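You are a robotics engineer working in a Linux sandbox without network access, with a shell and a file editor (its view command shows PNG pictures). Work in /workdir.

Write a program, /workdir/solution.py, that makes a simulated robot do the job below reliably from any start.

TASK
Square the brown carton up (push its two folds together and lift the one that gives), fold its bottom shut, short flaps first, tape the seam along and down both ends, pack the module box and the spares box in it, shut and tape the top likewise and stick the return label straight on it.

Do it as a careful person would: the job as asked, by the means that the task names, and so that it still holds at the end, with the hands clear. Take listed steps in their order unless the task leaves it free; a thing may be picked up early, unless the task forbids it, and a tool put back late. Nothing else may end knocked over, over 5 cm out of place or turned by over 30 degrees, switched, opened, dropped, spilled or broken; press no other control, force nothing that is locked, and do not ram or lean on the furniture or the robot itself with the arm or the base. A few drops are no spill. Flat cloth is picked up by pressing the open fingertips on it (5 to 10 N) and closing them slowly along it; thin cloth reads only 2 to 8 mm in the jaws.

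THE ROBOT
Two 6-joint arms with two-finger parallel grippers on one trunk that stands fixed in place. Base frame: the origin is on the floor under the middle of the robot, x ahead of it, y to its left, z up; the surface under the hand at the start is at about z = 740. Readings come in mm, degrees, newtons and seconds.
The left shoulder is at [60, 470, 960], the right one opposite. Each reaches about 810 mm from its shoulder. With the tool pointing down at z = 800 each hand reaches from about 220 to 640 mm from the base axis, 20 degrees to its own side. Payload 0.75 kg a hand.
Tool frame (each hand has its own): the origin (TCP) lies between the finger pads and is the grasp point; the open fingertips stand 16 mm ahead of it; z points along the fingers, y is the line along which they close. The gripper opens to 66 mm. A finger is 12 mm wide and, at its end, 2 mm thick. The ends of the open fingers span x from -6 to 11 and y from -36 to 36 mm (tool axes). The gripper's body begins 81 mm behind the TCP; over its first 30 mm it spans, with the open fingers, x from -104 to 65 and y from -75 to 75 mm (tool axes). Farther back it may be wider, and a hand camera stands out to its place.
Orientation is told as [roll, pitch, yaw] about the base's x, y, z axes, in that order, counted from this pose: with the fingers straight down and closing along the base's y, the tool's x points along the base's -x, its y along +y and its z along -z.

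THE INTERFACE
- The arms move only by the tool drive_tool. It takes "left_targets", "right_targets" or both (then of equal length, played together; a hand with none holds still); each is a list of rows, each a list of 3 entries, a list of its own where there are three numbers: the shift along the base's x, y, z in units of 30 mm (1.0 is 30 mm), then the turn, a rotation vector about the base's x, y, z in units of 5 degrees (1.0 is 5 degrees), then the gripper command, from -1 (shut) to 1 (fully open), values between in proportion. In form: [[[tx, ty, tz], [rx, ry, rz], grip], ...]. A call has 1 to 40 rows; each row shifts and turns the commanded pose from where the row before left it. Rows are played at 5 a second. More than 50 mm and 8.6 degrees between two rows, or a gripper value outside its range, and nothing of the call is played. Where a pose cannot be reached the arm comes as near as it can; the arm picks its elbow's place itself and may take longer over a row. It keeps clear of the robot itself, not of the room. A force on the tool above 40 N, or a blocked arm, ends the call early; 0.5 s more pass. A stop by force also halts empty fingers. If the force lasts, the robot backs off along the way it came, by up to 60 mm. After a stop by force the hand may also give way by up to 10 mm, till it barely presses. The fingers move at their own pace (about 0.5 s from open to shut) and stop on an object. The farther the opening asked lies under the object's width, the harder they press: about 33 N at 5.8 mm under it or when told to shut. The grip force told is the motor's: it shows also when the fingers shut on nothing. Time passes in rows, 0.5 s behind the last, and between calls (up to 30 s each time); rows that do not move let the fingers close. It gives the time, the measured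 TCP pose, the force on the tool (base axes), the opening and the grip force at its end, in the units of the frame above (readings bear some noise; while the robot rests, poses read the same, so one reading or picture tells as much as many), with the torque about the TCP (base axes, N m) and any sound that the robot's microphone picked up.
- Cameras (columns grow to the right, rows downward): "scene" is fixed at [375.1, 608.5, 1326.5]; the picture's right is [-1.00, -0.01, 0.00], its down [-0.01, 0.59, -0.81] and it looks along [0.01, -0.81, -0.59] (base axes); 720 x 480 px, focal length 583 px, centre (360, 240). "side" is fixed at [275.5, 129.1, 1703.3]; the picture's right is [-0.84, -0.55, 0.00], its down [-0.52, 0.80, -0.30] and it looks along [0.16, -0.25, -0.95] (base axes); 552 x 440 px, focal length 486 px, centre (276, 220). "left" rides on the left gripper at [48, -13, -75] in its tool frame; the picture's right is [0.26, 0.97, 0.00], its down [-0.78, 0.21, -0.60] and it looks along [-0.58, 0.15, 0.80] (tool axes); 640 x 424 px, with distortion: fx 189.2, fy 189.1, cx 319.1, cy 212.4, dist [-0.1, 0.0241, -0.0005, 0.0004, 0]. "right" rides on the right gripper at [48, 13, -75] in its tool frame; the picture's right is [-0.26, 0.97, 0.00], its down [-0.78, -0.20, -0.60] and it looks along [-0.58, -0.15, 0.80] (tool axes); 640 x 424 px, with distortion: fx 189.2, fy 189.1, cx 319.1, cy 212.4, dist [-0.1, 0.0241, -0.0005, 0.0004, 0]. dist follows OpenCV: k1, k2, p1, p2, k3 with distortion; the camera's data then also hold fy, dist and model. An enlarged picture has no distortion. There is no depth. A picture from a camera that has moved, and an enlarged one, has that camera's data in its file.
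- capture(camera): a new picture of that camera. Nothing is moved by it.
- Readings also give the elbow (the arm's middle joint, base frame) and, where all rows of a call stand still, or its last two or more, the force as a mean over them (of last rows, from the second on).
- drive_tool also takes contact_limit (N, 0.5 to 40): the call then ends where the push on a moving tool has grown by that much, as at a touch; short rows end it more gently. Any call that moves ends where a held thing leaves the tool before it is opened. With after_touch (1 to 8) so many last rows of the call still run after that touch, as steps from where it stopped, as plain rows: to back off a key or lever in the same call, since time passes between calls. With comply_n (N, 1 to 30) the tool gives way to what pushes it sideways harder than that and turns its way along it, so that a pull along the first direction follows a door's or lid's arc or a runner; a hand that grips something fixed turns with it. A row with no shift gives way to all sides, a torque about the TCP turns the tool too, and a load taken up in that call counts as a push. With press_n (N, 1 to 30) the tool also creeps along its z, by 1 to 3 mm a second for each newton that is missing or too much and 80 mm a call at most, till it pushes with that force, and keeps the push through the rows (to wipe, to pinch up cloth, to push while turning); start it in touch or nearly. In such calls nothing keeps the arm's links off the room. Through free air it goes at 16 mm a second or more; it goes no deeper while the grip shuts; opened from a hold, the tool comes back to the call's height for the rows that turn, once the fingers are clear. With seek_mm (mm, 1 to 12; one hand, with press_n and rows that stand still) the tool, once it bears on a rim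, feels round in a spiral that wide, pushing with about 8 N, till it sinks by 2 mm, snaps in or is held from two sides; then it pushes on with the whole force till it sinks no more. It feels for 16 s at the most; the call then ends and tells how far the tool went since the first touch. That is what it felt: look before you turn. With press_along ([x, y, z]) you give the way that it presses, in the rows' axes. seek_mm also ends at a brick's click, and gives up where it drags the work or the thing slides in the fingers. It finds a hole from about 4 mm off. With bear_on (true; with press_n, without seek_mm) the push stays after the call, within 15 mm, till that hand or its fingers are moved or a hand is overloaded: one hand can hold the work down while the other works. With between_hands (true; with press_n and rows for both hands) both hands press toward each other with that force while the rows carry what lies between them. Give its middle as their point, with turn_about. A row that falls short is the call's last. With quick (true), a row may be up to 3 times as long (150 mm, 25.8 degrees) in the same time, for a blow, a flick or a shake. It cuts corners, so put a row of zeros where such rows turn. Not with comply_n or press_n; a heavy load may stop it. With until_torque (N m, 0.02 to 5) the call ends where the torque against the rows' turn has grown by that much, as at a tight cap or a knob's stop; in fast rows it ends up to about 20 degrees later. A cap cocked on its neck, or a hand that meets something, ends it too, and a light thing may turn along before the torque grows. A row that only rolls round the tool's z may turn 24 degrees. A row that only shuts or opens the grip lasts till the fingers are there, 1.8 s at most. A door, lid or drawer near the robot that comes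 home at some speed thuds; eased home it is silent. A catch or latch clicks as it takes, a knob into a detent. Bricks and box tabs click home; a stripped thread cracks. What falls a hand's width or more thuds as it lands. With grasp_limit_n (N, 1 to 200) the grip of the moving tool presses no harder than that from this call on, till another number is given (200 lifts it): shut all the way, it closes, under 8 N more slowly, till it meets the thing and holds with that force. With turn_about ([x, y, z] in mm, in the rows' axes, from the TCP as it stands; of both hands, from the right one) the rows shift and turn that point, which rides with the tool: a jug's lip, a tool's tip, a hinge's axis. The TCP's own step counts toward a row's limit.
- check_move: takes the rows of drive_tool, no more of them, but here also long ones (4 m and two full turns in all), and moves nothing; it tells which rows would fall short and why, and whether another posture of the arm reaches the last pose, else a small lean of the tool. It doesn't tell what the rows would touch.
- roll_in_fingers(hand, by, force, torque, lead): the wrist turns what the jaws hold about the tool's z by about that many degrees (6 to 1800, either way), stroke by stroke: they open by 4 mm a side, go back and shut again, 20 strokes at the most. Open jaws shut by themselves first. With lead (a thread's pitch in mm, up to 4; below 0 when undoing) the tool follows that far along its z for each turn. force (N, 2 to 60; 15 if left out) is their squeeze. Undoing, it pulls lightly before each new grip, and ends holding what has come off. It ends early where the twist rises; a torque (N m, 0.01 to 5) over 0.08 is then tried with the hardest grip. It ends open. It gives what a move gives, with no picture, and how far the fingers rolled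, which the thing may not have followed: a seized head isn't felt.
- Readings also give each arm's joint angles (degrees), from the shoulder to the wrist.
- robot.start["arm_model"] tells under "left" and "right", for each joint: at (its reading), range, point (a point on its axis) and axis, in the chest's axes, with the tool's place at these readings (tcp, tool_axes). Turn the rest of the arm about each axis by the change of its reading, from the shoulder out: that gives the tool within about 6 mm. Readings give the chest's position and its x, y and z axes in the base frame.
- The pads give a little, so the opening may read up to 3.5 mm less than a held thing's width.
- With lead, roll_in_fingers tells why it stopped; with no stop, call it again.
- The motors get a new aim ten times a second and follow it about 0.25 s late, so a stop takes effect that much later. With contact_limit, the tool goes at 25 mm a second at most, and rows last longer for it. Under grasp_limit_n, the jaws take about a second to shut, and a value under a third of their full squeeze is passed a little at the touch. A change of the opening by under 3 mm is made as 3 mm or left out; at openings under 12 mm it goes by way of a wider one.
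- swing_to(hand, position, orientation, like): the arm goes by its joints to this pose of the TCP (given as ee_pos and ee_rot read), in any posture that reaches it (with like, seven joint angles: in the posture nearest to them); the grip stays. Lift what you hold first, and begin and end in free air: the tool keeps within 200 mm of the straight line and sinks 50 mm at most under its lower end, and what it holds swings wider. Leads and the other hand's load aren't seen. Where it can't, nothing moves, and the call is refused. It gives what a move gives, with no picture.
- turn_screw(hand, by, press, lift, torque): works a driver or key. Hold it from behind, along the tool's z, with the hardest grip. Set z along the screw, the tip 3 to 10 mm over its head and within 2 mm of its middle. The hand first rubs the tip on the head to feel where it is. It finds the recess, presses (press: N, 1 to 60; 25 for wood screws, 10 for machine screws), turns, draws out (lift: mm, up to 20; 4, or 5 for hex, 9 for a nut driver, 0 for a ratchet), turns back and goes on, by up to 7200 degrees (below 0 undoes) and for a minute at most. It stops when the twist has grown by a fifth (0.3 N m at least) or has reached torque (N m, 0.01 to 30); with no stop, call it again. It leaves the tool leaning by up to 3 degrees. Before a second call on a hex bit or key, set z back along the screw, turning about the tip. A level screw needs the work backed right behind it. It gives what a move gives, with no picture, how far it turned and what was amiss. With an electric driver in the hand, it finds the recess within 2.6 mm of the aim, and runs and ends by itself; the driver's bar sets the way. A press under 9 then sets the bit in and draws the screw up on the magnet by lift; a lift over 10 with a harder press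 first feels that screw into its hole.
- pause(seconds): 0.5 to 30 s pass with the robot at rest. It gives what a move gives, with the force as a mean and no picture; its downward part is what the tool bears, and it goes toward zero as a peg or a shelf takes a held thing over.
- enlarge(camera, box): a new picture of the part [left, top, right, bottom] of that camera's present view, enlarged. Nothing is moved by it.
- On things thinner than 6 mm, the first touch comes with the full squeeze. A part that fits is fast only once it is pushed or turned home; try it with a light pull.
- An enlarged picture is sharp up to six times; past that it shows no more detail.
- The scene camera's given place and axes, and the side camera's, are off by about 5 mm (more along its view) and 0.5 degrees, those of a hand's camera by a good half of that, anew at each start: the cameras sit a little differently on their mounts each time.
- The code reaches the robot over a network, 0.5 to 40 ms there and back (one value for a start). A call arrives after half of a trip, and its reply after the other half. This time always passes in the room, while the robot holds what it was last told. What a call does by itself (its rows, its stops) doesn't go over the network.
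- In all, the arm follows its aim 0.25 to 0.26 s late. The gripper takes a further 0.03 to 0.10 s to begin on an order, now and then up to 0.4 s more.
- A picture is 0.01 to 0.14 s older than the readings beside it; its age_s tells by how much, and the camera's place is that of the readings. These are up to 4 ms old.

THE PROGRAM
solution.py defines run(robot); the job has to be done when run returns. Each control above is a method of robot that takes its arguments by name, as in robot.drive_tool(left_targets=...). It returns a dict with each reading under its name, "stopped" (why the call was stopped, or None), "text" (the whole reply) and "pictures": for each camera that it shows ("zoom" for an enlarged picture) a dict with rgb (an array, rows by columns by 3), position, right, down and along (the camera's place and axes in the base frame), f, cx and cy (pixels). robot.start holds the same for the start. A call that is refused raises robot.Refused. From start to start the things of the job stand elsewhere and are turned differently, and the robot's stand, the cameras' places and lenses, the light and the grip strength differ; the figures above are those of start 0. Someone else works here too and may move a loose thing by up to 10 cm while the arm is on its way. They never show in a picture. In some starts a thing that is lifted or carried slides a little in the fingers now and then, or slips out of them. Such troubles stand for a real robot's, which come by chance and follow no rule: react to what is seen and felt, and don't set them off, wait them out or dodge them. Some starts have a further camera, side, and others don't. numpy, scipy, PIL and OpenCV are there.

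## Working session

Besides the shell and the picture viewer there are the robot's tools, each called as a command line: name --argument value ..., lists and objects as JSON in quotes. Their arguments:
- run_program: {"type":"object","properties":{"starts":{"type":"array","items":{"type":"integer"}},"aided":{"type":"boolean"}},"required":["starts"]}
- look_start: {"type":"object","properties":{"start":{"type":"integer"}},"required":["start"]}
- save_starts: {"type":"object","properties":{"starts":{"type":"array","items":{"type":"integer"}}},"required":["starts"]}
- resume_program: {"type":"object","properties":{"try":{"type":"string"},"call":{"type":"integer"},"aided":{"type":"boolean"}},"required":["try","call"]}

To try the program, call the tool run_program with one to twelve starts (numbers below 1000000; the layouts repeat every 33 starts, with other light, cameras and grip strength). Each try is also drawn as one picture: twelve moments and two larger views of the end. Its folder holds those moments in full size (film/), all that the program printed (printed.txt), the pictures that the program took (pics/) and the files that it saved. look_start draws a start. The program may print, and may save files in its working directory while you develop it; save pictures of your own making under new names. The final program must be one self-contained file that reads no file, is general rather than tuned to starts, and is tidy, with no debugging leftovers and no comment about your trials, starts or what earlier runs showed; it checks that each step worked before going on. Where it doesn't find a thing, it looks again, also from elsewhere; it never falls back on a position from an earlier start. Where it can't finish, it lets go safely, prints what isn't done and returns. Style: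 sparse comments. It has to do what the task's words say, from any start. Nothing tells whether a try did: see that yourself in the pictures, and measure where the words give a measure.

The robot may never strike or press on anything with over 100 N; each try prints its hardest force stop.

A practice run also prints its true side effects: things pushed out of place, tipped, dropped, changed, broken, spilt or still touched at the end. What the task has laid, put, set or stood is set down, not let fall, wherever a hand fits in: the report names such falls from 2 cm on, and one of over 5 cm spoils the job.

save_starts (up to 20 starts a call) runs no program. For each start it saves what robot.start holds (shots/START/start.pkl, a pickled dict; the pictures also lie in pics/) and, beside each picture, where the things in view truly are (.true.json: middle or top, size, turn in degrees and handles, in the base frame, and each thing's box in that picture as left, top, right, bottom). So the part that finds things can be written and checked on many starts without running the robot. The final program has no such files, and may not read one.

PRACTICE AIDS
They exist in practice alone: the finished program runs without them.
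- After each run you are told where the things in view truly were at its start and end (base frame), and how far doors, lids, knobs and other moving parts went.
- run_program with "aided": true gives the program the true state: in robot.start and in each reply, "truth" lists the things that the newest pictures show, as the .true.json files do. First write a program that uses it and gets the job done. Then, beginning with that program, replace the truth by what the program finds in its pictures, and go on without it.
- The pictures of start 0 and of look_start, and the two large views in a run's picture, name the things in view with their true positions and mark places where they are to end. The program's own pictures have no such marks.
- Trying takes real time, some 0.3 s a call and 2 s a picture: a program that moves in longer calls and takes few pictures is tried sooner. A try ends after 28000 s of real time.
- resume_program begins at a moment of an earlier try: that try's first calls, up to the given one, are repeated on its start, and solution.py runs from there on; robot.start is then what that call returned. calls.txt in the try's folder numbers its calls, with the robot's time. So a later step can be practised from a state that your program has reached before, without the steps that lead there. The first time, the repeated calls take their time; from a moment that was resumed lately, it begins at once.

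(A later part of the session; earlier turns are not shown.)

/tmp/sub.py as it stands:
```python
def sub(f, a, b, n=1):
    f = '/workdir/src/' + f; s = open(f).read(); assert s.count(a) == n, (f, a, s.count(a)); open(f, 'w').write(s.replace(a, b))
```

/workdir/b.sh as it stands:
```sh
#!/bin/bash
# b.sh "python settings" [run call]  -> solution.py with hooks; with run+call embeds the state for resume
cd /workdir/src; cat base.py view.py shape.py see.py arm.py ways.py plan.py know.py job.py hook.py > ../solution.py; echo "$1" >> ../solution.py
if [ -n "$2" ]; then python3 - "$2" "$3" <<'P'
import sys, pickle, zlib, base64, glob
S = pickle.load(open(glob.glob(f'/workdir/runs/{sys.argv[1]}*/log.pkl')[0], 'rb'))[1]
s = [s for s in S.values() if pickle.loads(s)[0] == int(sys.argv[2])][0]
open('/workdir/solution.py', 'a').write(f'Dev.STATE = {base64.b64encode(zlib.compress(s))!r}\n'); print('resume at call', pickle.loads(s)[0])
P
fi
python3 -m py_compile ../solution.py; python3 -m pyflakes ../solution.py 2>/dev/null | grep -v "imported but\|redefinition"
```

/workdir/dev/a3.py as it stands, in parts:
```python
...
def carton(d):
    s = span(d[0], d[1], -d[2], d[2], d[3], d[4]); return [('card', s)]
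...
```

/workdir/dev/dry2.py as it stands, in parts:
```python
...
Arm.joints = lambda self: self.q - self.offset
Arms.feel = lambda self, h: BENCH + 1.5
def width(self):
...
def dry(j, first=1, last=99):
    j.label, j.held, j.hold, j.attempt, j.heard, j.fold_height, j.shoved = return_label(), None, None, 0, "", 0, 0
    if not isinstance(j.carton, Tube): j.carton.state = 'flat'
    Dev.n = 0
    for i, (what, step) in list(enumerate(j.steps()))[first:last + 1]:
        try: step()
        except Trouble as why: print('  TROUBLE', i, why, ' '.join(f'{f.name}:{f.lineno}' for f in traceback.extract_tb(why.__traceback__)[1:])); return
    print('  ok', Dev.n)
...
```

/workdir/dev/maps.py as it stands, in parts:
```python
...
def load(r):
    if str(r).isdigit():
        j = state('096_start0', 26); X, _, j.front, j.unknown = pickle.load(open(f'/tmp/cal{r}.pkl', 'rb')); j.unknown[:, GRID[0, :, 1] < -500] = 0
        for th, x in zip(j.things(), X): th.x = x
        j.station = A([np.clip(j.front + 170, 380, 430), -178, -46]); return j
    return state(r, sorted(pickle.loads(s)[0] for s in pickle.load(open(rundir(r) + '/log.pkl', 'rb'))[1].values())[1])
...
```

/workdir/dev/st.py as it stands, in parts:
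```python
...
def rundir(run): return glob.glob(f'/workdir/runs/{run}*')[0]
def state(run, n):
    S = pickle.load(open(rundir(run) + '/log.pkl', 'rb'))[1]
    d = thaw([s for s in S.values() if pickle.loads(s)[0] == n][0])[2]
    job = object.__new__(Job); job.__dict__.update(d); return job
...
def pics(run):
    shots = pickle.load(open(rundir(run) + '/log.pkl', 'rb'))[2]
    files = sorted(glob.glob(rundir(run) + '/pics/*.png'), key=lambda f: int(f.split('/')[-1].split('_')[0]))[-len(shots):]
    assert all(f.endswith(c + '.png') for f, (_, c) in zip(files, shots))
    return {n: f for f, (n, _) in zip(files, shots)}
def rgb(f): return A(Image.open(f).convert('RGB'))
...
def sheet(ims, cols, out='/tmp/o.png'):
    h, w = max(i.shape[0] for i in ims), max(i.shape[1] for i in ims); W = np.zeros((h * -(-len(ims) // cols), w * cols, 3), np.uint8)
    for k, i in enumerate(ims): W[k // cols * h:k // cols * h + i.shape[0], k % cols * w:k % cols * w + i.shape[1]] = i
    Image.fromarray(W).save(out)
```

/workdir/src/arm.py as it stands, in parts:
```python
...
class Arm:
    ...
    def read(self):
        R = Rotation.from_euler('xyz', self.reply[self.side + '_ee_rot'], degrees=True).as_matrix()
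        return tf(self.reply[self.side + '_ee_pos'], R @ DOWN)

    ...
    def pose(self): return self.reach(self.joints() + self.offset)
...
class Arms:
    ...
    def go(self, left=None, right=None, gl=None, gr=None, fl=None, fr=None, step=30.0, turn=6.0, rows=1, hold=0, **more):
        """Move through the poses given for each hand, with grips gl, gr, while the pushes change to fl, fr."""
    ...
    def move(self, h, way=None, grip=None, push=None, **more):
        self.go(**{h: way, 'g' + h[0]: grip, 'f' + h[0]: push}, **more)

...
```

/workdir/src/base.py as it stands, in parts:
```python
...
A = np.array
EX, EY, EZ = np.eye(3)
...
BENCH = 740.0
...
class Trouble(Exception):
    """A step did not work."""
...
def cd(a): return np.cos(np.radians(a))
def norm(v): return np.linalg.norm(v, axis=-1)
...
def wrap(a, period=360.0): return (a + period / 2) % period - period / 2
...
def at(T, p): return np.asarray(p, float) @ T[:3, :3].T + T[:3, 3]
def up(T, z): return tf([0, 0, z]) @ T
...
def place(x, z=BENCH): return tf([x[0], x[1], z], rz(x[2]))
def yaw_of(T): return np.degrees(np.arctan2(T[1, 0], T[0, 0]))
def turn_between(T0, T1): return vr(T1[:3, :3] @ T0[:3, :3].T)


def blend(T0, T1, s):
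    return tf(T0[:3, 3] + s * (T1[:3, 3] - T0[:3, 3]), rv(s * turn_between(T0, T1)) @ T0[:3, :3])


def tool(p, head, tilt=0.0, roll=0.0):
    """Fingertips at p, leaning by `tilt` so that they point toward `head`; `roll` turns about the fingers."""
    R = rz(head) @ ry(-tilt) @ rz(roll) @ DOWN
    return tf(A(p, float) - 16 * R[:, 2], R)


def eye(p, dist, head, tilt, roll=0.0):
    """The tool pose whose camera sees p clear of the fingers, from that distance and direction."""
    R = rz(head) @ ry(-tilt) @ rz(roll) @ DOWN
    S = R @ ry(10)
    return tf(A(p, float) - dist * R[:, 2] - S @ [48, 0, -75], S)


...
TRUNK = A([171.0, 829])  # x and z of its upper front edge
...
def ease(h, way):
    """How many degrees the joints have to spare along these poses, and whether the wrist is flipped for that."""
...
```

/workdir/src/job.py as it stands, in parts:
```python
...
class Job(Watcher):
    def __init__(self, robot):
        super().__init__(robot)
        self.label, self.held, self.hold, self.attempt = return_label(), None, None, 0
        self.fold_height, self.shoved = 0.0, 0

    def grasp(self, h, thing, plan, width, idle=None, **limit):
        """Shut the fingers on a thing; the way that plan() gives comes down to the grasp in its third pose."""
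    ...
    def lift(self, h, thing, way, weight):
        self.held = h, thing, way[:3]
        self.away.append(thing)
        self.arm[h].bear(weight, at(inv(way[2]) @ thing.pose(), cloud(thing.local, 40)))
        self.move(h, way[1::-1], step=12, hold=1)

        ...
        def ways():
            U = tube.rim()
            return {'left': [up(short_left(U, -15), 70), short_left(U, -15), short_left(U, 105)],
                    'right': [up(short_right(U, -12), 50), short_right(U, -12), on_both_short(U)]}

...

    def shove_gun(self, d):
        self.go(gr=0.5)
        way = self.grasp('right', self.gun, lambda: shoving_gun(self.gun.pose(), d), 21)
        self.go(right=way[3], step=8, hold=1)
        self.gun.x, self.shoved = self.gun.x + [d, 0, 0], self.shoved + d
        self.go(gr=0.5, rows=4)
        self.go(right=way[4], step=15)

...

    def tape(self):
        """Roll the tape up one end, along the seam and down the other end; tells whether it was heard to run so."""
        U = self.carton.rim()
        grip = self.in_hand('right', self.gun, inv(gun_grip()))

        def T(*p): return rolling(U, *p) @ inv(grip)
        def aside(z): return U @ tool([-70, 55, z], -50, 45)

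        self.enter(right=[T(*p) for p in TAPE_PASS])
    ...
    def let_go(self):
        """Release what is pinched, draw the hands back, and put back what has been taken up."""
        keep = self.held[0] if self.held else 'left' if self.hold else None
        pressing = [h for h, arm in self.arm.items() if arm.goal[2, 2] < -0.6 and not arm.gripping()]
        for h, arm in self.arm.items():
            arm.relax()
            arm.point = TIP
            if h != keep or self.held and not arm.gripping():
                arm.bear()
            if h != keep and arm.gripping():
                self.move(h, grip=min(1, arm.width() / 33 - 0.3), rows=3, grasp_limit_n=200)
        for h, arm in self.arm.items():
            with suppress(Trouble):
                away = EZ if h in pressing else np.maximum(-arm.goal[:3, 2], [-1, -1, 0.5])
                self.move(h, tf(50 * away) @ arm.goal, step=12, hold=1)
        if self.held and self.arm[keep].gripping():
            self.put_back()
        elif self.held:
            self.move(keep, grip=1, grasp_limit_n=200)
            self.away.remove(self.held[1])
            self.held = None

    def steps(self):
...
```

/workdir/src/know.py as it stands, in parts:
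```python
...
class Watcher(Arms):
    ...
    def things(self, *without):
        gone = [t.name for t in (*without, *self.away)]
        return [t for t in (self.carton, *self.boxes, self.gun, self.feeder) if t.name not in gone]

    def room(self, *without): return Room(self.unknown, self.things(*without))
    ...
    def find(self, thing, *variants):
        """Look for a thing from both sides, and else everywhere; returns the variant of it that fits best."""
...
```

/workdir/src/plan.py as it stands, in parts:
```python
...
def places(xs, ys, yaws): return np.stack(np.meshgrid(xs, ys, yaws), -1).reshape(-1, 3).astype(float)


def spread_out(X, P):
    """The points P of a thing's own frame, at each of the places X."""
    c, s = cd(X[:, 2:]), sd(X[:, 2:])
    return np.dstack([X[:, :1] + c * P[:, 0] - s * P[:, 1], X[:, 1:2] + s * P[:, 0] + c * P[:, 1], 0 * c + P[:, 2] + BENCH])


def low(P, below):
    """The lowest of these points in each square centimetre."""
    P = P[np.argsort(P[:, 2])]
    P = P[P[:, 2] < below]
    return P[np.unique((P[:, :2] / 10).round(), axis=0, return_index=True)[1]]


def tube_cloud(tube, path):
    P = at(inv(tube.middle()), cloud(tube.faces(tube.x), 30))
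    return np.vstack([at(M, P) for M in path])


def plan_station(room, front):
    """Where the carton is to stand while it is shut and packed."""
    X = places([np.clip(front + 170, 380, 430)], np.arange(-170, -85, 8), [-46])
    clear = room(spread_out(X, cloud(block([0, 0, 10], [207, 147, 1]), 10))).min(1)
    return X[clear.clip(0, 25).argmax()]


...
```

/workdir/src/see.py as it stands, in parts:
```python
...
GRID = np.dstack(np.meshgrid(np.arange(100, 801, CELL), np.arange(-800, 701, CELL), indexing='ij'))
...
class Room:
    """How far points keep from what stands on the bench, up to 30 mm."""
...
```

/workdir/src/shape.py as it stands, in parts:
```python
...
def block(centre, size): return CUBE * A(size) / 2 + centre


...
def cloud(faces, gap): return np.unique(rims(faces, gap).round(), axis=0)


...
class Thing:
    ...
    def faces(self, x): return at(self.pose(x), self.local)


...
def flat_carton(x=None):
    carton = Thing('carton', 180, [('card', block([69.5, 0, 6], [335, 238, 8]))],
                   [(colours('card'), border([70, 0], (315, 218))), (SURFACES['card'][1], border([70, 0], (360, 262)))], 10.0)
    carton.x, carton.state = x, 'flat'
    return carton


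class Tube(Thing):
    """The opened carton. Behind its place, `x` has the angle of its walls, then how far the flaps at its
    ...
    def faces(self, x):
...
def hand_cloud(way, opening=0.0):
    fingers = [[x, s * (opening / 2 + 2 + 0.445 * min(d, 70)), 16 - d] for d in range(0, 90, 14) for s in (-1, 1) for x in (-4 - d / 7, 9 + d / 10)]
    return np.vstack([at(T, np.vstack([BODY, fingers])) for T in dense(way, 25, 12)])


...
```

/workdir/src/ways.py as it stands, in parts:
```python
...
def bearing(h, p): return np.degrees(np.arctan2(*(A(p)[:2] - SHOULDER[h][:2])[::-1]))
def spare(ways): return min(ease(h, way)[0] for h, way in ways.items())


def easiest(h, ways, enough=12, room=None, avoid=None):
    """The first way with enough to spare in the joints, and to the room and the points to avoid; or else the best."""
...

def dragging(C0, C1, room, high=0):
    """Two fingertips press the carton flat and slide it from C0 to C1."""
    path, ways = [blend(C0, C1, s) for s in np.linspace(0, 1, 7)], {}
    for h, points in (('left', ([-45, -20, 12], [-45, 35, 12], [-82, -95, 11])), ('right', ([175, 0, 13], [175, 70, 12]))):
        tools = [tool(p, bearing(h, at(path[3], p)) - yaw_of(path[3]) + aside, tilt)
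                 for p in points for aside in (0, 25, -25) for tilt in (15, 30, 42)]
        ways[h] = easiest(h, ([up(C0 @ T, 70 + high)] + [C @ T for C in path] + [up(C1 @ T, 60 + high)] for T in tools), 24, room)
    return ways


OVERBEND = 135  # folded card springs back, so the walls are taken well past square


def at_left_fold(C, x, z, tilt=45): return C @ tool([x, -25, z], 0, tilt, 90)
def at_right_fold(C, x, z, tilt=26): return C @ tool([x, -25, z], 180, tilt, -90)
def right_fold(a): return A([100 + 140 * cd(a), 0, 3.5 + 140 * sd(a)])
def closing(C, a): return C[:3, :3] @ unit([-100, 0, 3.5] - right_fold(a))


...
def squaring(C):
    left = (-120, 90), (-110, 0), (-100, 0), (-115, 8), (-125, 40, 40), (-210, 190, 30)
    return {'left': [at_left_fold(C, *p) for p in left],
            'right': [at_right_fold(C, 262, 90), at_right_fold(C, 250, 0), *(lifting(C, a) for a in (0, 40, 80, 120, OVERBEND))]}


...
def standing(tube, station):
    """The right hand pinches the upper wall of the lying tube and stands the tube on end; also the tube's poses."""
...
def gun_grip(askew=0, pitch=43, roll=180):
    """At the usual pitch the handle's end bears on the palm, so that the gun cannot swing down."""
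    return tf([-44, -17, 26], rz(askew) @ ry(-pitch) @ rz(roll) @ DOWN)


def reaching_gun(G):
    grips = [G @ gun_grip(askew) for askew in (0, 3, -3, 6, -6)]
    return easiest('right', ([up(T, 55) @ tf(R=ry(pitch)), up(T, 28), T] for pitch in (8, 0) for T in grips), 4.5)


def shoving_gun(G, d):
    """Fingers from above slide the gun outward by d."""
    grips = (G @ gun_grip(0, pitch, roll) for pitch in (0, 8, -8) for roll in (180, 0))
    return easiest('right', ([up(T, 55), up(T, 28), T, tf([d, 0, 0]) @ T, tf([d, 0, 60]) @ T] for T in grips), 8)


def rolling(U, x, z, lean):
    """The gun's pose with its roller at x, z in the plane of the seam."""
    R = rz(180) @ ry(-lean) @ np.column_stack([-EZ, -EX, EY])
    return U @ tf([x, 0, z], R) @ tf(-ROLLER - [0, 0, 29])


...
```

```bash
cd /workdir; grep -n "SEE tape gun" runs/131_start44/log.txt | cut -c1-150; W=220 ./L 131_start44 312 322;  echo ...; W=220 ./L 131_start44 366 398 | grep -v "tape:"; echo ...; W=250 ./L 131_start44 640 655
```

```text
140:[180] SEE tape gun [529 -415 -3] m0.82 s113 err [-3 -2 -0] z769 t0
146:[188] SEE tape gun [529 -415 -3] m0.76 s107 err [-3 -2 -0] z769 t0
209:[263] SEE tape gun [553 -394 -33] m0.79 s92 err [-2 -3 0] z769 t0
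211:[267] SEE tape gun [552 -393 -33] m0.78 s94 err [-3 -2 -0] z769 t0
216:[274] SEE tape gun [552 -393 -33] m0.74 s103 err [-3 -2 -0] z769 t0
282:[352] SEE tape gun [552 -388 -33] m0.82 s107 err [-3 -3 0] z769 t0
285:[357] SEE tape gun [552 -388 -33] m0.76 s111 err [-3 -3 0] z769 t0
[312] put_ba:1494 l [400 330 988] e[0 0 -2] 1d F[1 0 4] w33.0 | r [513 -393 804] e[-4 -1 -7] 3d F[-3 -1 0] w21.7
[313] set_do:1482 r [517 -389 777] e[2 1 5] 1d F[-8 -2 3] w21.7
[314] set_do:1484 r [518 -388 759] e[3 2 4] 1d F[-9 -3 13] w21.7
[315] set_do:1487 r [518 -388 759] e[3 2 5] F[1 0 1] w49.7
[316] set_do:1490 r [516 -388 814] e[0 3 0] 1d F[7 5 -6] w49.7
[317] review:1404 l [316 -51 1046] e[-2 0 0] F[-5 11 -4] w33.0 | r [340 -302 978] e[56 -52 -68] 28d F[0 0 -6] w49.7
[318] review:1404 l [316 -51 1047] e[-2 0 1] F[-5 10 -3] w33.0 | r [286 -250 1048] e[2 0 2] 1d F[2 2 -4] w49.7
[321] SEE carton inverted [368 -141 -46 92 92 90 85 90] m0.88 s183 err [-2 -2 0 0 2 0 -6 0] z859 up-1.000 of [183, 41, 81, 147, 185, 103, 143, 36]
[322] fold_l:1723 r [286 -249 1050] e[2 1 4] 1d F[1 1 -2]
...
[366] HELD tape gun m0.86 [0.5 0.1 2.4] [0.4 -4 0.1] err centre [2 1 4] handle [3 0 4]
[386] seal:1833 l [359 -50 923] e[-1 1 -4] 1d F[1 -1 -6] w33.0
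[387] seal:1834 l [365 -1 990] e[1 1 -1] 1d F[10 -10 -1] w33.0
[388] put_ba:1494 l [399 332 992] e[-1 2 2] F[10 -4 2] w33.0 | r [517 -385 814] e[1 0 3] F[0 1 0] w21.8
[389] put_ba:1494 l [399 332 992] e[-1 2 2] F[10 -4 0] w33.0 | r [517 -386 813] e[1 0 3] F[-3 0 0] w21.8
[390] set_do:1482 r [517 -386 778] e[2 -1 5] 1d F[-8 -3 3] w21.8
[391] set_do:1484 r [513 -386 754] e[-2 -1 0] 1d F[-8 -3 6] w21.8
[392] set_do:1487 r [513 -386 754] e[-1 -2 0] 1d F[1 -1 0] w49.8
[393] set_do:1490 r [514 -386 813] e[0 -2 -1] 1d F[6 3 -7] w49.8
[394] review:1404 l [313 -27 1048] e[-1 1 1] F[-6 10 -4] w33.0 | r [341 -284 976] e[56 -53 -70] 28d F[0 1 -7] w49.8
[395] review:1404 l [313 -28 1048] e[-1 0 2] F[-4 8 -3] w33.0 | r [285 -230 1046] e[1 0 -1] 1d F[1 0 -6] w49.8
[398] SEE carton inverted [367 -140 -47 92 92 90 82 90] m0.90 s202 err [-2 -2 0 0 1 0 -8 0] z859 up-1.000 of [202, 56, 116, 172, 203, 126, 163, 32]
[398] STEP 4 turning it over
...
[640] fold_l:1754 r [359 -195 944] e[0 -1 1] 1d F[1 -1 -5]
[641] fold_l:1756 r [283 -255 991] e[-1 -1 2] F[5 4 3]
[644] SEE carton upright [374 -171 -49 88 93 90 92 90] m0.93 s157 err [-2 -2 0 0 2 0 3 0] z790 up1.000 of [118, 59, 81, 114, 156, 98, 120]
[645] take_g:1775 r [282 -255 991] e[-2 0 2] F[5 4 4] w49.4
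[646] grasp:1461 r [525 -379 850] e[9 6 39] 3d F[1 0 6] w49.4 stopped: stopped in row 30 (right hand): the force on the tool passed its limit at 47 N 
[646] TROUBLE stopped in row 30 (right hand): the force on the tool passed its limit at 47 N 
[649] MARK let_go
[650] let_go:2004 l [349 -120 889] e[1 2 -8] 1d F[-1 0 -7] o
[651] let_go:2004 r [525 -380 897] e[0 -1 -3] 1d F[3 1 -7] w49.4
[652] review:1404 l [318 -58 984] e[-2 0 -5] 1d F[3 -7 -2] o | r [285 -258 989] e[1 -1 0] 1d F[5 4 0] w49.4
[653] review:1404 l [318 -58 984] e[-2 0 -5] 1d F[2 -7 -2] o | r [285 -258 989] e[1 0 0] 1d F[5 5 -1] w49.4
```

```bash
cd /workdir; cat > /tmp/t.py <<'E'
exec(open('/workdir/dev/st.py').read())
j = state('131_start39', 26)
for t in j.things(): print(t.name, t.x)
print(j.front, j.station)
def draw(j, extra=()):
    R = j.room().reliefs[..., 0]; im = (np.clip((R - BENCH) / 170, 0, 1) * 200 + 30 * (R > 0)).astype(np.uint8)
    return cv2.resize(np.dstack([im] * 3)[::-1, ::-1], None, fx=3, fy=3, interpolation=0)
P = pics('131_start39'); f = [v for k, v in P.items() if v.endswith('scene.png')][0]
sheet([draw(j), rgb(f)], 1)
flat = flat_carton(j.carton.x[:3]); room = j.room(j.carton, *j.boxes); front = j.front; station = j.station
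for slack in (0, 8):
    C0, slab, core = flat.pose(), cloud(flat.local, 15), cloud(block([69.5, 0, 6], [315, 218, 1]), 15)
    tubes = [Tube('lying', [0, 0, 0], a) for a in (22, 45, 90, 115, OVERBEND)]
    walls = np.vstack([cloud(t.faces(t.x), 20) - BENCH * EZ for t in tubes])
    parts = [low(hand_cloud(way), 130) for way in squaring(np.eye(4)).values()] + [low(np.vstack([slab, walls]), 130)]
    X = np.vstack([flat.x, places(np.arange(300, 481, 10), np.arange(-300, 161, 10), np.arange(-130, -49, 5))])
    edge = np.minimum(spread_out(X, A([[-110, 0, 0], [255, 0, 0]]))[..., 0].min(1) - 30, X[:, 0] + 70 * cd(X[:, 2]) - 95)
    X = X[(edge > front - slack) & (spread_out(X, low(walls[walls[:, 2] > 25], 95))[..., 0].min(1) > TRUNK[0] + 17 - slack / 2)]
    print(len(X))
    clear = A([room(P).min() for x in np.array_split(X, 40) for P in spread_out(x, np.vstack(parts))])
    X, clear = X[clear >= 10 - slack], clear[clear >= 10 - slack]
    print(len(X), X.min(0), X.max(0))
    touching = room(at(C0, core)) == 0
    for x, c in list(zip(X, clear))[::max(1, len(X) // 25)]:
        C, tube = place(x), Tube('lying', x, 80)
        stages = [blend(C0, C, s) for s in np.linspace(0, 1, 9)]
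        way, path = standing(tube, station); carried = tube_cloud(tube, path); ways = dragging(C0, C, room)
        print(x, c, 'path', (room(A([at(T, core) for T in stages])) == 0)[:, ~touching].sum(), 'sq', round(spare(squaring(C))), 'stand', round(ease('right', way)[0]), room(carried).min().round(), room(hand_cloud(way, 66)).min().round(),
          'drag', [(round(ease(h, w)[0]), room(hand_cloud(w)).min().round()) for h, w in ways.items()])
E
timeout 500 python3 /tmp/t.py
```

```text
carton [ 414.8 -171.4 -133. ]
module box [ 282.7    2.9 -166.2]
spares box [326.8 115.7 -95.4]
tape gun [ 402.6 -547.6   18.1]
label feeder [464.9  27.9 -81.1]
190.0 [ 380. -170.  -46.]
9212
4 [ 310. -220.  -90.] [ 320. -210.  -90.]
[ 310. -220.  -90.] 10.0 path 0 sq 18 stand 5 30.0 30.0 drag [(0, np.float64(0.0)), (22, np.float64(30.0))]
[ 320. -220.  -90.] 10.0 path 0 sq 17 stand 5 30.0 30.0 drag [(4, np.float64(0.0)), (24, np.float64(30.0))]
[ 310. -210.  -90.] 15.0 path 0 sq 19 stand 5 30.0 30.0 drag [(0, np.float64(0.0)), (23, np.float64(30.0))]
[ 320. -210.  -90.] 15.0 path 0 sq 19 stand 5 30.0 30.0 drag [(4, np.float64(0.0)), (25, np.float64(30.0))]
9494
38 [ 310. -240.  -95.] [ 370. -190.  -85.]
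[ 320. -240.  -85.] 5.0 path 0 sq 16 stand 5 30.0 30.0 drag [(0, np.float64(0.0)), (26, np.float64(29.0))]
[ 330. -240.  -85.] 5.0 path 0 sq 15 stand 6 30.0 30.0 drag [(-1, np.float64(0.0)), (26, np.float64(29.0))]
[ 340. -240.  -85.] 5.0 path 0 sq 14 stand 6 30.0 30.0 drag [(-2, np.float64(0.0)), (21, np.float64(30.0))]
[ 350. -240.  -85.] 5.0 path 0 sq 14 stand 6 30.0 30.0 drag [(-4, np.float64(0.0)), (22, np.float64(25.0))]
[ 360. -240.  -85.] 5.0 path 0 sq 13 stand 7 30.0 30.0 drag [(-6, np.float64(0.0)), (24, np.float64(25.0))]
[ 310. -230.  -90.] 8.485546636519075 path 0 sq 17 stand 5 30.0 30.0 drag [(0, np.float64(0.0)), (22, np.float64(30.0))]
[ 320. -230.  -90.] 8.485546636519075 path 0 sq 16 stand 5 30.0 30.0 drag [(4, np.float64(0.0)), (24, np.float64(30.0))]
[ 320. -230.  -85.] 8.485546636519075 path 0 sq 17 stand 5 30.0 30.0 drag [(3, np.float64(0.0)), (26, np.float64(30.0))]
[ 330. -230.  -90.] 8.485546636519075 path 0 sq 15 stand 5 30.0 30.0 drag [(4, np.float64(0.0)), (26, np.float64(30.0))]
[ 330. -230.  -85.] 8.485546636519075 path 0 sq 17 stand 6 30.0 30.0 drag [(2, np.float64(0.0)), (26, np.float64(29.0))]
[ 340. -230.  -90.] 5.0 path 0 sq 15 stand 6 30.0 30.0 drag [(3, np.float64(0.0)), (27, np.float64(30.0))]
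[ 340. -230.  -85.] 8.485546636519075 path 0 sq 16 stand 6 30.0 30.0 drag [(1, np.float64(0.0)), (21, np.float64(30.0))]
[ 350. -230.  -90.] 5.0 path 0 sq 14 stand 6 30.0 30.0 drag [(2, np.float64(0.0)), (27, np.float64(29.0))]
[ 350. -230.  -85.] 8.485546636519075 path 0 sq 15 stand 6 30.0 30.0 drag [(0, np.float64(0.0)), (23, np.float64(30.0))]
[ 360. -230.  -90.] 5.0 path 0 sq 13 stand 6 30.0 30.0 drag [(1, np.float64(0.0)), (22, np.float64(30.0))]
[ 370. -230.  -90.] 5.0 path 0 sq 12 stand 9 30.0 30.0 drag [(-1, np.float64(0.0)), (23, np.float64(30.0))]
[ 310. -220.  -90.] 10.0 path 0 sq 18 stand 5 30.0 30.0 drag [(0, np.float64(0.0)), (22, np.float64(30.0))]
[ 320. -220.  -90.] 10.0 path 0 sq 17 stand 5 30.0 30.0 drag [(4, np.float64(0.0)), (24, np.float64(30.0))]
[ 320. -220.  -85.] 8.485546636519075 path 0 sq 18 stand 5 30.0 30.0 drag [(3, np.float64(0.0)), (27, np.float64(30.0))]
[ 330. -220.  -90.] 8.485546636519075 path 0 sq 17 stand 5 30.0 30.0 drag [(4, np.float64(0.0)), (26, np.float64(30.0))]
[ 330. -220.  -85.] 8.485546636519075 path 0 sq 18 stand 6 30.0 30.0 drag [(3, np.float64(0.0)), (27, np.float64(30.0))]
[ 340. -220.  -85.] 8.485546636519075 path 0 sq 17 stand 6 30.0 30.0 drag [(3, np.float64(0.0)), (27, np.float64(29.0))]
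[ 350. -220.  -95.] 5.0 path 0 sq 13 stand 6 30.0 30.0 drag [(-1, np.float64(10.0)), (26, np.float64(30.0))]
[ 310. -210.  -90.] 15.0 path 0 sq 19 stand 5 30.0 30.0 drag [(0, np.float64(0.0)), (23, np.float64(30.0))]
[ 320. -210.  -90.] 15.0 path 0 sq 19 stand 5 30.0 30.0 drag [(4, np.float64(0.0)), (25, np.float64(30.0))]
[ 320. -210.  -85.] 9.79998779296875 path 0 sq 20 stand 5 30.0 30.0 drag [(3, np.float64(0.0)), (27, np.float64(30.0))]
[ 330. -210.  -90.] 5.0 path 0 sq 18 stand 5 30.0 30.0 drag [(4, np.float64(0.0)), (26, np.float64(30.0))]
[ 330. -210.  -85.] 8.485546636519075 path 0 sq 19 stand 6 30.0 30.0 drag [(3, np.float64(0.0)), (27, np.float64(30.0))]
[ 340. -210.  -85.] 8.485546636519075 path 0 sq 18 stand 6 30.0 30.0 drag [(3, np.float64(0.0)), (27, np.float64(30.0))]
[ 310. -200.  -90.] 9.79998779296875 path 0 sq 21 stand 5 30.0 30.0 drag [(0, np.float64(0.0)), (23, np.float64(30.0))]
[ 320. -200.  -90.] 9.79998779296875 path 0 sq 20 stand 5 30.0 30.0 drag [(4, np.float64(0.0)), (25, np.float64(30.0))]
[ 320. -200.  -85.] 5.0 path 0 sq 21 stand 5 30.0 30.0 drag [(3, np.float64(0.0)), (27, np.float64(30.0))]
[ 330. -200.  -90.] 5.0 path 0 sq 19 stand 5 30.0 30.0 drag [(4, np.float64(0.0)), (27, np.float64(30.0))]
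[ 330. -200.  -85.] 5.0 path 0 sq 20 stand 6 25.0 30.0 drag [(3, np.float64(0.0)), (28, np.float64(30.0))]
[ 340. -200.  -85.] 5.0 path 0 sq 20 stand 6 25.0 30.0 drag [(3, np.float64(0.0)), (27, np.float64(30.0))]
[ 310. -190.  -90.] 5.0 path 0 sq 22 stand 5 30.0 30.0 drag [(-1, np.float64(10.0)), (24, np.float64(30.0))]
[ 320. -190.  -90.] 5.0 path 0 sq 21 stand 5 25.0 30.0 drag [(-3, np.float64(10.0)), (26, np.float64(30.0))]
[ 330. -190.  -90.] 5.0 path 0 sq 20 stand 5 25.0 30.0 drag [(4, np.float64(0.0)), (27, np.float64(30.0))]
```

View /tmp/o.png

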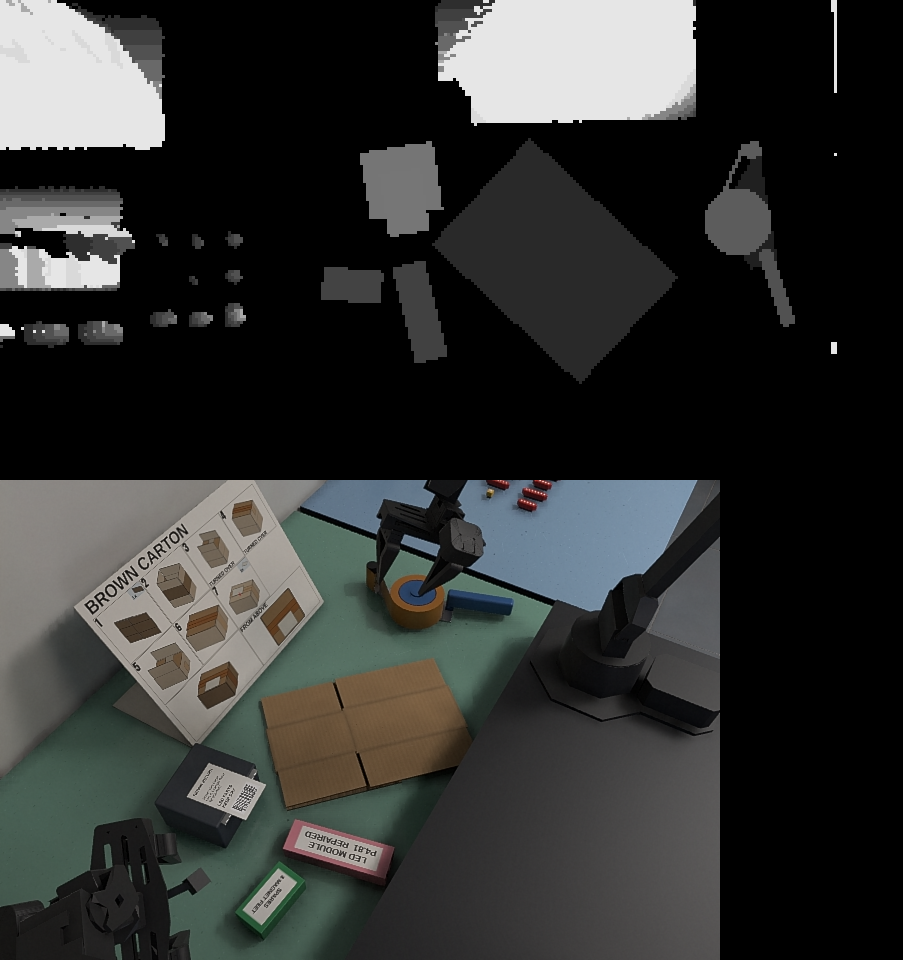

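```bash
cd /workdir; cat > /tmp/t.py <<'E'
exec(open('/workdir/dev/st.py').read())
j = state('131_start39', 26)
flat = flat_carton(j.carton.x[:3]); room = j.room(j.carton, *j.boxes); C0 = flat.pose()
for x in ([320, -210, -90], [340, -210, -85]):
    C1 = place(x); path = [blend(C0, C1, s) for s in np.linspace(0, 1, 7)]; out = []; h = 'left'
    for p in ([-45, -20, 12], [-45, 35, 12], [-82, -95, 11], [0, 0, 12], [0, 60, 12], [-45, 90, 12], [0, -60, 12]):
        for aside in (0, 25, -25, 50, -50):
            for tilt in (0, 15, 30, 42):
                for roll in (0, 90, -90):
                    T = tool(p, bearing(h, at(path[3], p)) - yaw_of(path[3]) + aside, tilt, roll)
                    way = [up(C0 @ T, 70)] + [C @ T for C in path] + [up(C1 @ T, 60)]
                    e = ease(h, way)[0]
                    if e > 3: out.append((round(min(e, room(hand_cloud(way)).min() - 5), 1), round(e), p, aside, tilt, roll))
    print(x); [print('  ', *o) for o in sorted(out, reverse=True)[:14]]
E
timeout 500 python3 /tmp/t.py
```

```text
[320, -210, -90]
   -5.0 4 [-45, -20, 12] 0 42 90
   -5.0 4 [-45, -20, 12] 0 42 0
[340, -210, -85]
   -5.0 4 [-82, -95, 11] -25 15 -90
   -5.0 3 [-45, -20, 12] 0 42 90
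   -5.0 3 [-45, -20, 12] 0 42 0
```

```bash
cd /workdir; cat > /tmp/t.py <<'E'
exec(open('/workdir/dev/st.py').read())
j = state('131_start39', 26)
flat = flat_carton(j.carton.x[:3]); room = j.room(j.carton, *j.boxes); C0 = flat.pose(); h = 'left'
def best(C, p):
    out = []
    for aside in (0, 12, -12, 25, -25):
        for tilt in (15, 30, 42, 52, 62):
            for roll in (0, 45, -45, 90, -90):
                P = at(C, p); T = tool(P, bearing(h, P) + aside, tilt, roll); way = [up(T, 60), T]
                e = ease(h, way)[0]
                if e > -5: out.append((round(float(min(e, room(hand_cloud(way)).min() - 5))), round(e), aside, tilt, roll))
    return max(out, default=None)
for px in (-88, -45):
  for py in (-105, -70, -35, 0, 35):
    p = [px, py, 12]
    print(p, at(C0, p)[:2].round(), best(C0, p), '|', *(best(place(x), p) for x in ([320, -210, -90], [340, -210, -85])))
E
timeout 500 python3 /tmp/t.py
```

```text
[-88, -105, 12] [398. -35.] (22, 22, 25, 42, 90) | (5, 5, -25, 30, -90) (11, 11, -12, 15, -90)
[-88, -70, 12] [424. -59.] (17, 17, 25, 52, 45) | (20, 20, -25, 52, -45) (19, 19, -25, 42, 90)
[-88, -35, 12] [449. -83.] (11, 11, 25, 52, 45) | (19, 19, 0, 30, 90) (19, 19, 12, 42, 90)
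[-88, 0, 12] [ 475. -107.] (-2, 6, 12, 42, 90) | (19, 19, 12, 42, 90) (18, 18, 12, 42, 90)
[-88, 35, 12] [ 500. -131.] (-5, 1, 0, 52, 90) | (16, 16, 12, 52, 90) (16, 16, 12, 52, 0)
[-45, -105, 12] [369. -67.] (21, 21, 25, 42, 90) | (5, 5, -25, 30, -90) (10, 10, -25, 62, -45)
[-45, -70, 12] [394. -91.] (18, 18, 12, 42, 45) | (14, 14, -25, 52, 90) (15, 15, -12, 52, 90)
[-45, -35, 12] [ 420. -115.] (12, 12, 12, 52, 45) | (15, 15, 0, 42, 90) (13, 13, 12, 52, 90)
[-45, 0, 12] [ 445. -138.] (5, 6, 12, 62, 45) | (13, 13, 12, 52, 90) (11, 11, 12, 52, 90)
[-45, 35, 12] [ 471. -162.] (-2, -2, 12, 62, 45) | (10, 10, 12, 52, 90) (9, 9, 12, 52, 90)
```

```bash
cd /workdir; cat > /tmp/t.py <<'E'
exec(open('/workdir/dev/st.py').read())
j = state('131_start39', 26)
flat = flat_carton(j.carton.x[:3]); room = j.room(j.carton, *j.boxes); C0 = flat.pose(); h = 'left'
for x in ([320, -210, -90], [340, -210, -85]):
    C1 = place(x); S = np.linspace(0, 1, 7); path = [blend(C0, C1, s) for s in S]; out = []
    for p in ([-82, -95, 11], [-82, -70, 11], [-60, -70, 11], [-82, -35, 11]):
        for a0, a1 in ((25, 0), (25, -25), (12, -12), (12, 12), (25, 12), (25, 25), (35, 0)):
            for tilt in (30, 42, 52):
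                for roll in (0, 45):
                    T = [tool(at(C, p), bearing(h, at(C, p)) + a0 + s * (a1 - a0), tilt, roll) for C, s in zip(path, S)]
                    way = [up(T[0], 70), *T, up(T[-1], 60)]
                    e = ease(h, way)[0]
                    if e > 3: out.append((round(min(e, room(hand_cloud(way)).min() - 5), 1), round(e), p, a0, a1, tilt, roll))
    print(x); [print('  ', *o) for o in sorted(out, reverse=True)[:22]]
E
timeout 500 python3 /tmp/t.py
```

```text
[320, -210, -90]
   16.5 17 [-82, -70, 11] 25 -25 52 45
   14.0 14 [-82, -70, 11] 25 -25 30 45
   12.9 13 [-60, -70, 11] 25 -25 52 45
   12.9 13 [-60, -70, 11] 25 -25 30 45
   11.4 11 [-60, -70, 11] 12 -12 30 45
   10.0 10 [-82, -35, 11] 25 12 42 45
   9.3 9 [-82, -35, 11] 25 -25 42 45
   9.1 9 [-82, -35, 11] 25 -25 52 45
   8.2 8 [-60, -70, 11] 12 -12 52 45
   7.6 8 [-82, -70, 11] 12 -12 52 45
   6.1 6 [-82, -35, 11] 35 0 42 45
   6.1 6 [-82, -35, 11] 25 0 42 45
   5.9 6 [-60, -70, 11] 25 -25 52 0
   5.3 5 [-60, -70, 11] 25 -25 42 45
   5.3 5 [-60, -70, 11] 12 -12 42 45
   5.0 6 [-82, -35, 11] 35 0 42 0
   5.0 5 [-82, -70, 11] 25 -25 52 0
   4.2 4 [-60, -70, 11] 25 -25 30 0
   4.1 4 [-60, -70, 11] 25 -25 42 0
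   3.7 4 [-82, -35, 11] 25 12 52 45
   3.6 4 [-82, -70, 11] 25 -25 30 0
   3.2 8 [-82, -35, 11] 12 12 30 0
[340, -210, -85]
   16.5 17 [-82, -70, 11] 25 -25 52 45
   14.0 14 [-82, -70, 11] 25 -25 30 45
   12.6 13 [-60, -70, 11] 12 -12 30 45
   11.5 12 [-60, -70, 11] 25 0 30 45
   11.4 11 [-60, -70, 11] 25 -25 52 45
   11.4 11 [-60, -70, 11] 25 -25 52 0
   11.4 11 [-60, -70, 11] 12 -12 52 45
   11.1 11 [-82, -35, 11] 25 12 52 45
   10.4 10 [-60, -70, 11] 25 -25 30 45
   10.4 10 [-60, -70, 11] 25 -25 30 0
   10.3 10 [-60, -70, 11] 35 0 30 45
   10.0 17 [-82, -70, 11] 12 -12 52 45
   10.0 10 [-82, -35, 11] 25 25 42 45
   10.0 10 [-82, -35, 11] 25 12 42 45
   10.0 10 [-82, -35, 11] 25 -25 42 45
   9.1 9 [-82, -70, 11] 35 0 30 45
   9.1 9 [-82, -70, 11] 25 0 30 45
   9.0 9 [-82, -35, 11] 25 0 42 45
   8.0 8 [-82, -35, 11] 25 -25 52 45
   7.6 8 [-60, -70, 11] 35 0 42 45
   7.6 8 [-60, -70, 11] 25 0 42 45
   6.9 7 [-60, -70, 11] 25 -25 42 45
```

```bash
cd /workdir/src; PYTHONPATH=/tmp python3 - <<'E'
from sub import sub
s = open('ways.py').read()
a, b = s.index('def dragging('), s.index('OVERBEND = ')
s = s[:a] + '''def dragging(C0, C1, room, high=0):
    """Two fingertips press the carton flat and slide it from C0 to C1. They turn with it, or swivel where room is short."""
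    shares, ways = np.linspace(0, 1, 7), {}
    path = [blend(C0, C1, s) for s in shares]

    def way(h, p, aside, tilt, roll=0, swivel=turn_between(C0, C1)[2]):
        head = bearing(h, at(path[3], p)) + aside
        poses = [tool(at(C, p), head + (s - 0.5) * swivel, tilt, roll) for C, s in zip(path, shares)]
        return [up(poses[0], 70 + high), *poses, up(poses[-1], 60 + high)]

    for h, points in (('left', ([-45, -20, 12], [-45, 35, 12], [-82, -95, 11])), ('right', ([175, 0, 13], [175, 70, 12]))):
        ways[h] = easiest(h, (way(h, p, aside, tilt) for p in points for aside in (0, 25, -25) for tilt in (15, 30, 42)), 24, room)
    swivels = (way('left', [-82, y, 11], 5, tilt, 45, swivel) for y in (-70, -35) for tilt in (30, 50) for swivel in (-25, -65))
    ways['left'] = easiest('left', [ways['left'], *swivels], 7, room)
    return ways


''' + s[b:]
a, b = s.index('def shoving_gun('), s.index('def rolling(')
s = s[:a] + '''def shoving_gun(G0, G1, room):
    """Fingers from above slide the gun from G0 to G1."""
    grips = (gun_grip(0, pitch, roll) for pitch in (0, 8, -8) for roll in (180, 0))
    return easiest('right', ([up(G0 @ T, 55), up(G0 @ T, 28), G0 @ T, G1 @ T, up(G1 @ T, 60)] for T in grips), 8, room)


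''' + s[b:]
open('ways.py', 'w').write(s)
open('plan.py', 'a').write('''

def gun_ease(x, carton):
    way = reaching_gun(place(x))
    return min(ease('right', way)[0], Room(0 * GRID[..., 0], [carton])(hand_cloud(way, 50)).min() - 5)


def plan_gun(gun, home, carton, room):
    """The nearest place to `home` from which the gun can be taken up."""
    X, shape = home + places(np.arange(-30, 121, 10), np.arange(-120, 21, 20), [0, 12, 24, -12]), cloud(gun.local, 20)
    X = X[room(spread_out(X, shape)).min(1) >= 10]
    for x in X[np.argsort(norm((X - home) * [1, 1, 3]))]:
        if min(gun_ease(x + off, carton) for off in ([0, 0, 0], [-8, 6, -2])) > 4:
            return x
    raise Trouble('the tape gun is out of reach')
''')
s = open('job.py').read()
a, b = s.index('    def shove_gun('), s.index('    def tape(self)')
s = s[:a] + '''    def shove_gun(self, x):
        self.go(gr=0.5)
        way = self.grasp('right', self.gun, lambda: shoving_gun(self.gun.pose(), place(x), self.room(self.gun)), 21)
        self.go(right=way[3], step=8, turn=2, hold=1)
        self.gun.x = x
        self.go(gr=0.5, rows=4)
        self.go(right=way[4], step=15)

    def take_gun(self):
        """A gun that lies too near the trunk or the carton is slid away first."""
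        gun = self.gun

        def plan():
            if gun_ease(gun.x, self.carton) < 1:
                raise Trouble('the tape gun is hard to reach')
            return reaching_gun(gun.pose())

        if gun_ease(gun.x, self.carton) < 4:
            self.shove_gun(plan_gun(gun, self.homes.setdefault(gun.name, gun.x), self.carton, self.room(gun)))
        self.go(gr=0.5)
        self.lift('right', gun, self.grasp('right', gun, plan, 21), 4.5)

    def return_gun(self):
        """If the gun was slid away or has slipped from the hand, it goes back to its place."""
        gun = self.gun
        for _ in range(3 * (gun.name in self.homes)):
            self.find(gun)
            off = gun.x - self.homes[gun.name]
            if norm(off[:2]) > 25 or abs(wrap(off[2])) > 12:
                self.shove_gun(self.homes[gun.name])
            else:
                break

''' + s[b:]
open('job.py', 'w').write(s)
sub('job.py', 'self.fold_height, self.shoved = 0.0, 0', 'self.fold_height, self.homes = 0.0, {}')
sub('job.py', '''            self.move(keep, grip=1, grasp_limit_n=200)
            self.away.remove(self.held[1])
            self.held = None
''', '''            lost, self.held = self.held[1], None
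            self.homes.setdefault(lost.name, lost.x)
            self.away.remove(lost)
            self.move(keep, grip=1, grasp_limit_n=200)
''')
E
cd ..; sed -i 's/j.fold_height, j.shoved = return_label(), None, None, 0, "", 0, 0/j.fold_height, j.homes = return_label(), None, None, 0, "", 0, {}/' dev/dry2.py
sed -i 's/^Arms.feel = /Arm.force = lambda self: [0, 0, 0]\nArms.feel = /' dev/dry2.py
cat > /tmp/lay.txt <<'E'
127_start33 127_start34 127_start35 131_start69 109_start4 131_start38 131_start39 108_start7 131_start41 109_start9 108_start10 131_start44 109_start12 114_start13 122_start47 127_start81 131_start49 127_start83 127_start84 131_start52 122_start53 115_start21 122_start22 126_start23 131_start57 127_start58 126_start26 27 28 126_start29 126_start30 126_start31 126_start32
E
cat > /tmp/t.py <<'E'
exec(open('/workdir/dev/st.py').read())
for r in open('/tmp/lay.txt').read().split():
    if r.isdigit(): continue
    j = state(r, sorted(pickle.loads(s)[0] for s in pickle.load(open(rundir(r) + '/log.pkl', 'rb'))[1].values())[1])
    st = plan_station(j.room(j.carton, *j.boxes), j.front); out = []
    for s in ('inverted', 'upright'):
        c = Tube(s, st, 90, [90] * 4); way = reaching_gun(j.gun.pose())
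        out.append(Room(0 * GRID[..., 0], [c])(hand_cloud(way, 50)).min().round())
    j.carton = c = Tube('inverted', st, 90, [90] * 4); e = gun_ease(j.gun.x, c)
    print(r, j.gun.x.round(), st[:2], round(ease('right', way)[0], 1), *out, (plan_gun(j.gun, j.gun.x, c, j.room(j.gun)) - j.gun.x) if e < 4 else '')
E
timeout 500 python3 /tmp/t.py; ls /tmp/cal*.pkl
```

```text
127_start33 [ 442. -527.   11.] [ 420. -170.] 29.2 30.0 30.0 
127_start34 [ 500. -465.    0.] [ 430. -170.] 5.4 30.0 30.0 
127_start35 [ 495. -483.   22.] [ 410. -170.] 35.8 30.0 30.0 
131_start69 [ 441. -498.    6.] [ 380. -170.] 22.1 30.0 30.0 
109_start4 [ 504. -558.    4.] [ 380. -170.] 36.4 30.0 30.0 
131_start38 [ 500. -409.   10.] [ 430. -170.] 6.5 30.0 30.0 
131_start39 [ 403. -548.   18.] [ 380. -170.] 27.4 30.0 30.0 
108_start7 [ 503. -503.    5.] [ 430. -170.] 23.6 30.0 30.0 
131_start41 [ 521. -422.   24.] [ 430. -170.] 35.8 30.0 30.0 
109_start9 [ 470. -471.  -10.] [ 415. -170.] 11.7 30.0 30.0 
108_start10 [ 548. -501.    5.] [ 430. -170.] 26.2 30.0 30.0 
131_start44 [ 530. -414.   -3.] [ 380. -170.] 16.6 30.0 30.0 
109_start12 [ 522. -516.   21.] [ 430. -170.] 36.0 30.0 30.0 
114_start13 [ 403. -479.   -1.] [ 380. -170.] 7.2 30.0 30.0 
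122_start47 [ 425. -411.    3.] [ 410. -170.] 7.4 30.0 30.0 
127_start81 [ 381. -365.    5.] [ 380. -146.] -1.5 30.0 30.0 [20.  0.  0.]
131_start49 [ 434. -402.    6.] [ 380. -170.] 9.2 30.0 30.0 
127_start83 [ 429. -303.   10.] [415. -90.] 20.5 30.0 30.0 
127_start84 [ 469. -347.    3.] [ 380. -170.] 21.1 10.0 10.0 
131_start52 [ 488. -473.   -1.] [ 410. -170.] 10.3 30.0 30.0 
122_start53 [ 493. -399.    1.] [ 380. -170.] 9.6 30.0 30.0 
115_start21 [ 453. -412.   -8.] [ 415. -170.] 25.1 30.0 30.0 
122_start22 [ 445. -430.    2.] [ 380. -170.] 9.6 30.0 30.0 
126_start23 [ 510. -551.    4.] [ 415. -170.] 36.6 30.0 30.0 
131_start57 [ 431. -467.   -3.] [ 380. -170.] 5.3 30.0 30.0 
127_start58 [ 453. -289.    4.] [ 380. -122.] 34.8 15.0 15.0 
126_start26 [ 493. -544.   12.] [ 430. -170.] 35.8 30.0 30.0 
126_start29 [ 403. -554.    5.] [ 380. -170.] 17.7 30.0 30.0 
126_start30 [ 490. -419.   22.] [ 410. -170.] 36.6 30.0 30.0 
126_start31 [ 526. -512.    1.] [ 430. -170.] 15.9 30.0 30.0 
126_start32 [ 465. -478.   15.] [ 410. -170.] 31.2 30.0 30.0 
/tmp/cal.pkl
/tmp/cal0.pkl
/tmp/cal11.pkl
/tmp/cal16.pkl
/tmp/cal19.pkl
/tmp/cal2.pkl
/tmp/cal24.pkl
/tmp/cal27.pkl
/tmp/cal3.pkl
/tmp/cal5.pkl
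/tmp/cal8.pkl
```

```bash
cd /workdir; timeout 500 python3 dev/dry2.py 131_start39 2>&1 | grep -v hop; ./b.sh "Dev.tries = 4; Dev.instead = lambda job: (job.let_go(), job.review(), job.seal())" 131_start44 223
```

```text
131_start39
  station [ 380. -170.  -46.]
  carry left module box [415. 195.]
  drag [ 320. -210.  -90.]
  gap 19 ['left'] now 22 ['dry', 'seal', 'take_long_flap']
  gap 36 ['right'] now 52 ['seal', 'fold_long_flaps', 'stand_by']
  carry left module box [280.   0.]
  gap 37 ['left'] now 58 ['pack', 'park', 'find']
  carry right module box [ 380. -170.]
  carry right spares box [ 380. -170.]
  gap 19 ['left'] now 22 ['dry', 'seal', 'take_long_flap']
  gap 39 ['right'] now 52 ['seal', 'fold_long_flaps', 'stand_by']
  ok 368
resume at call 223
```

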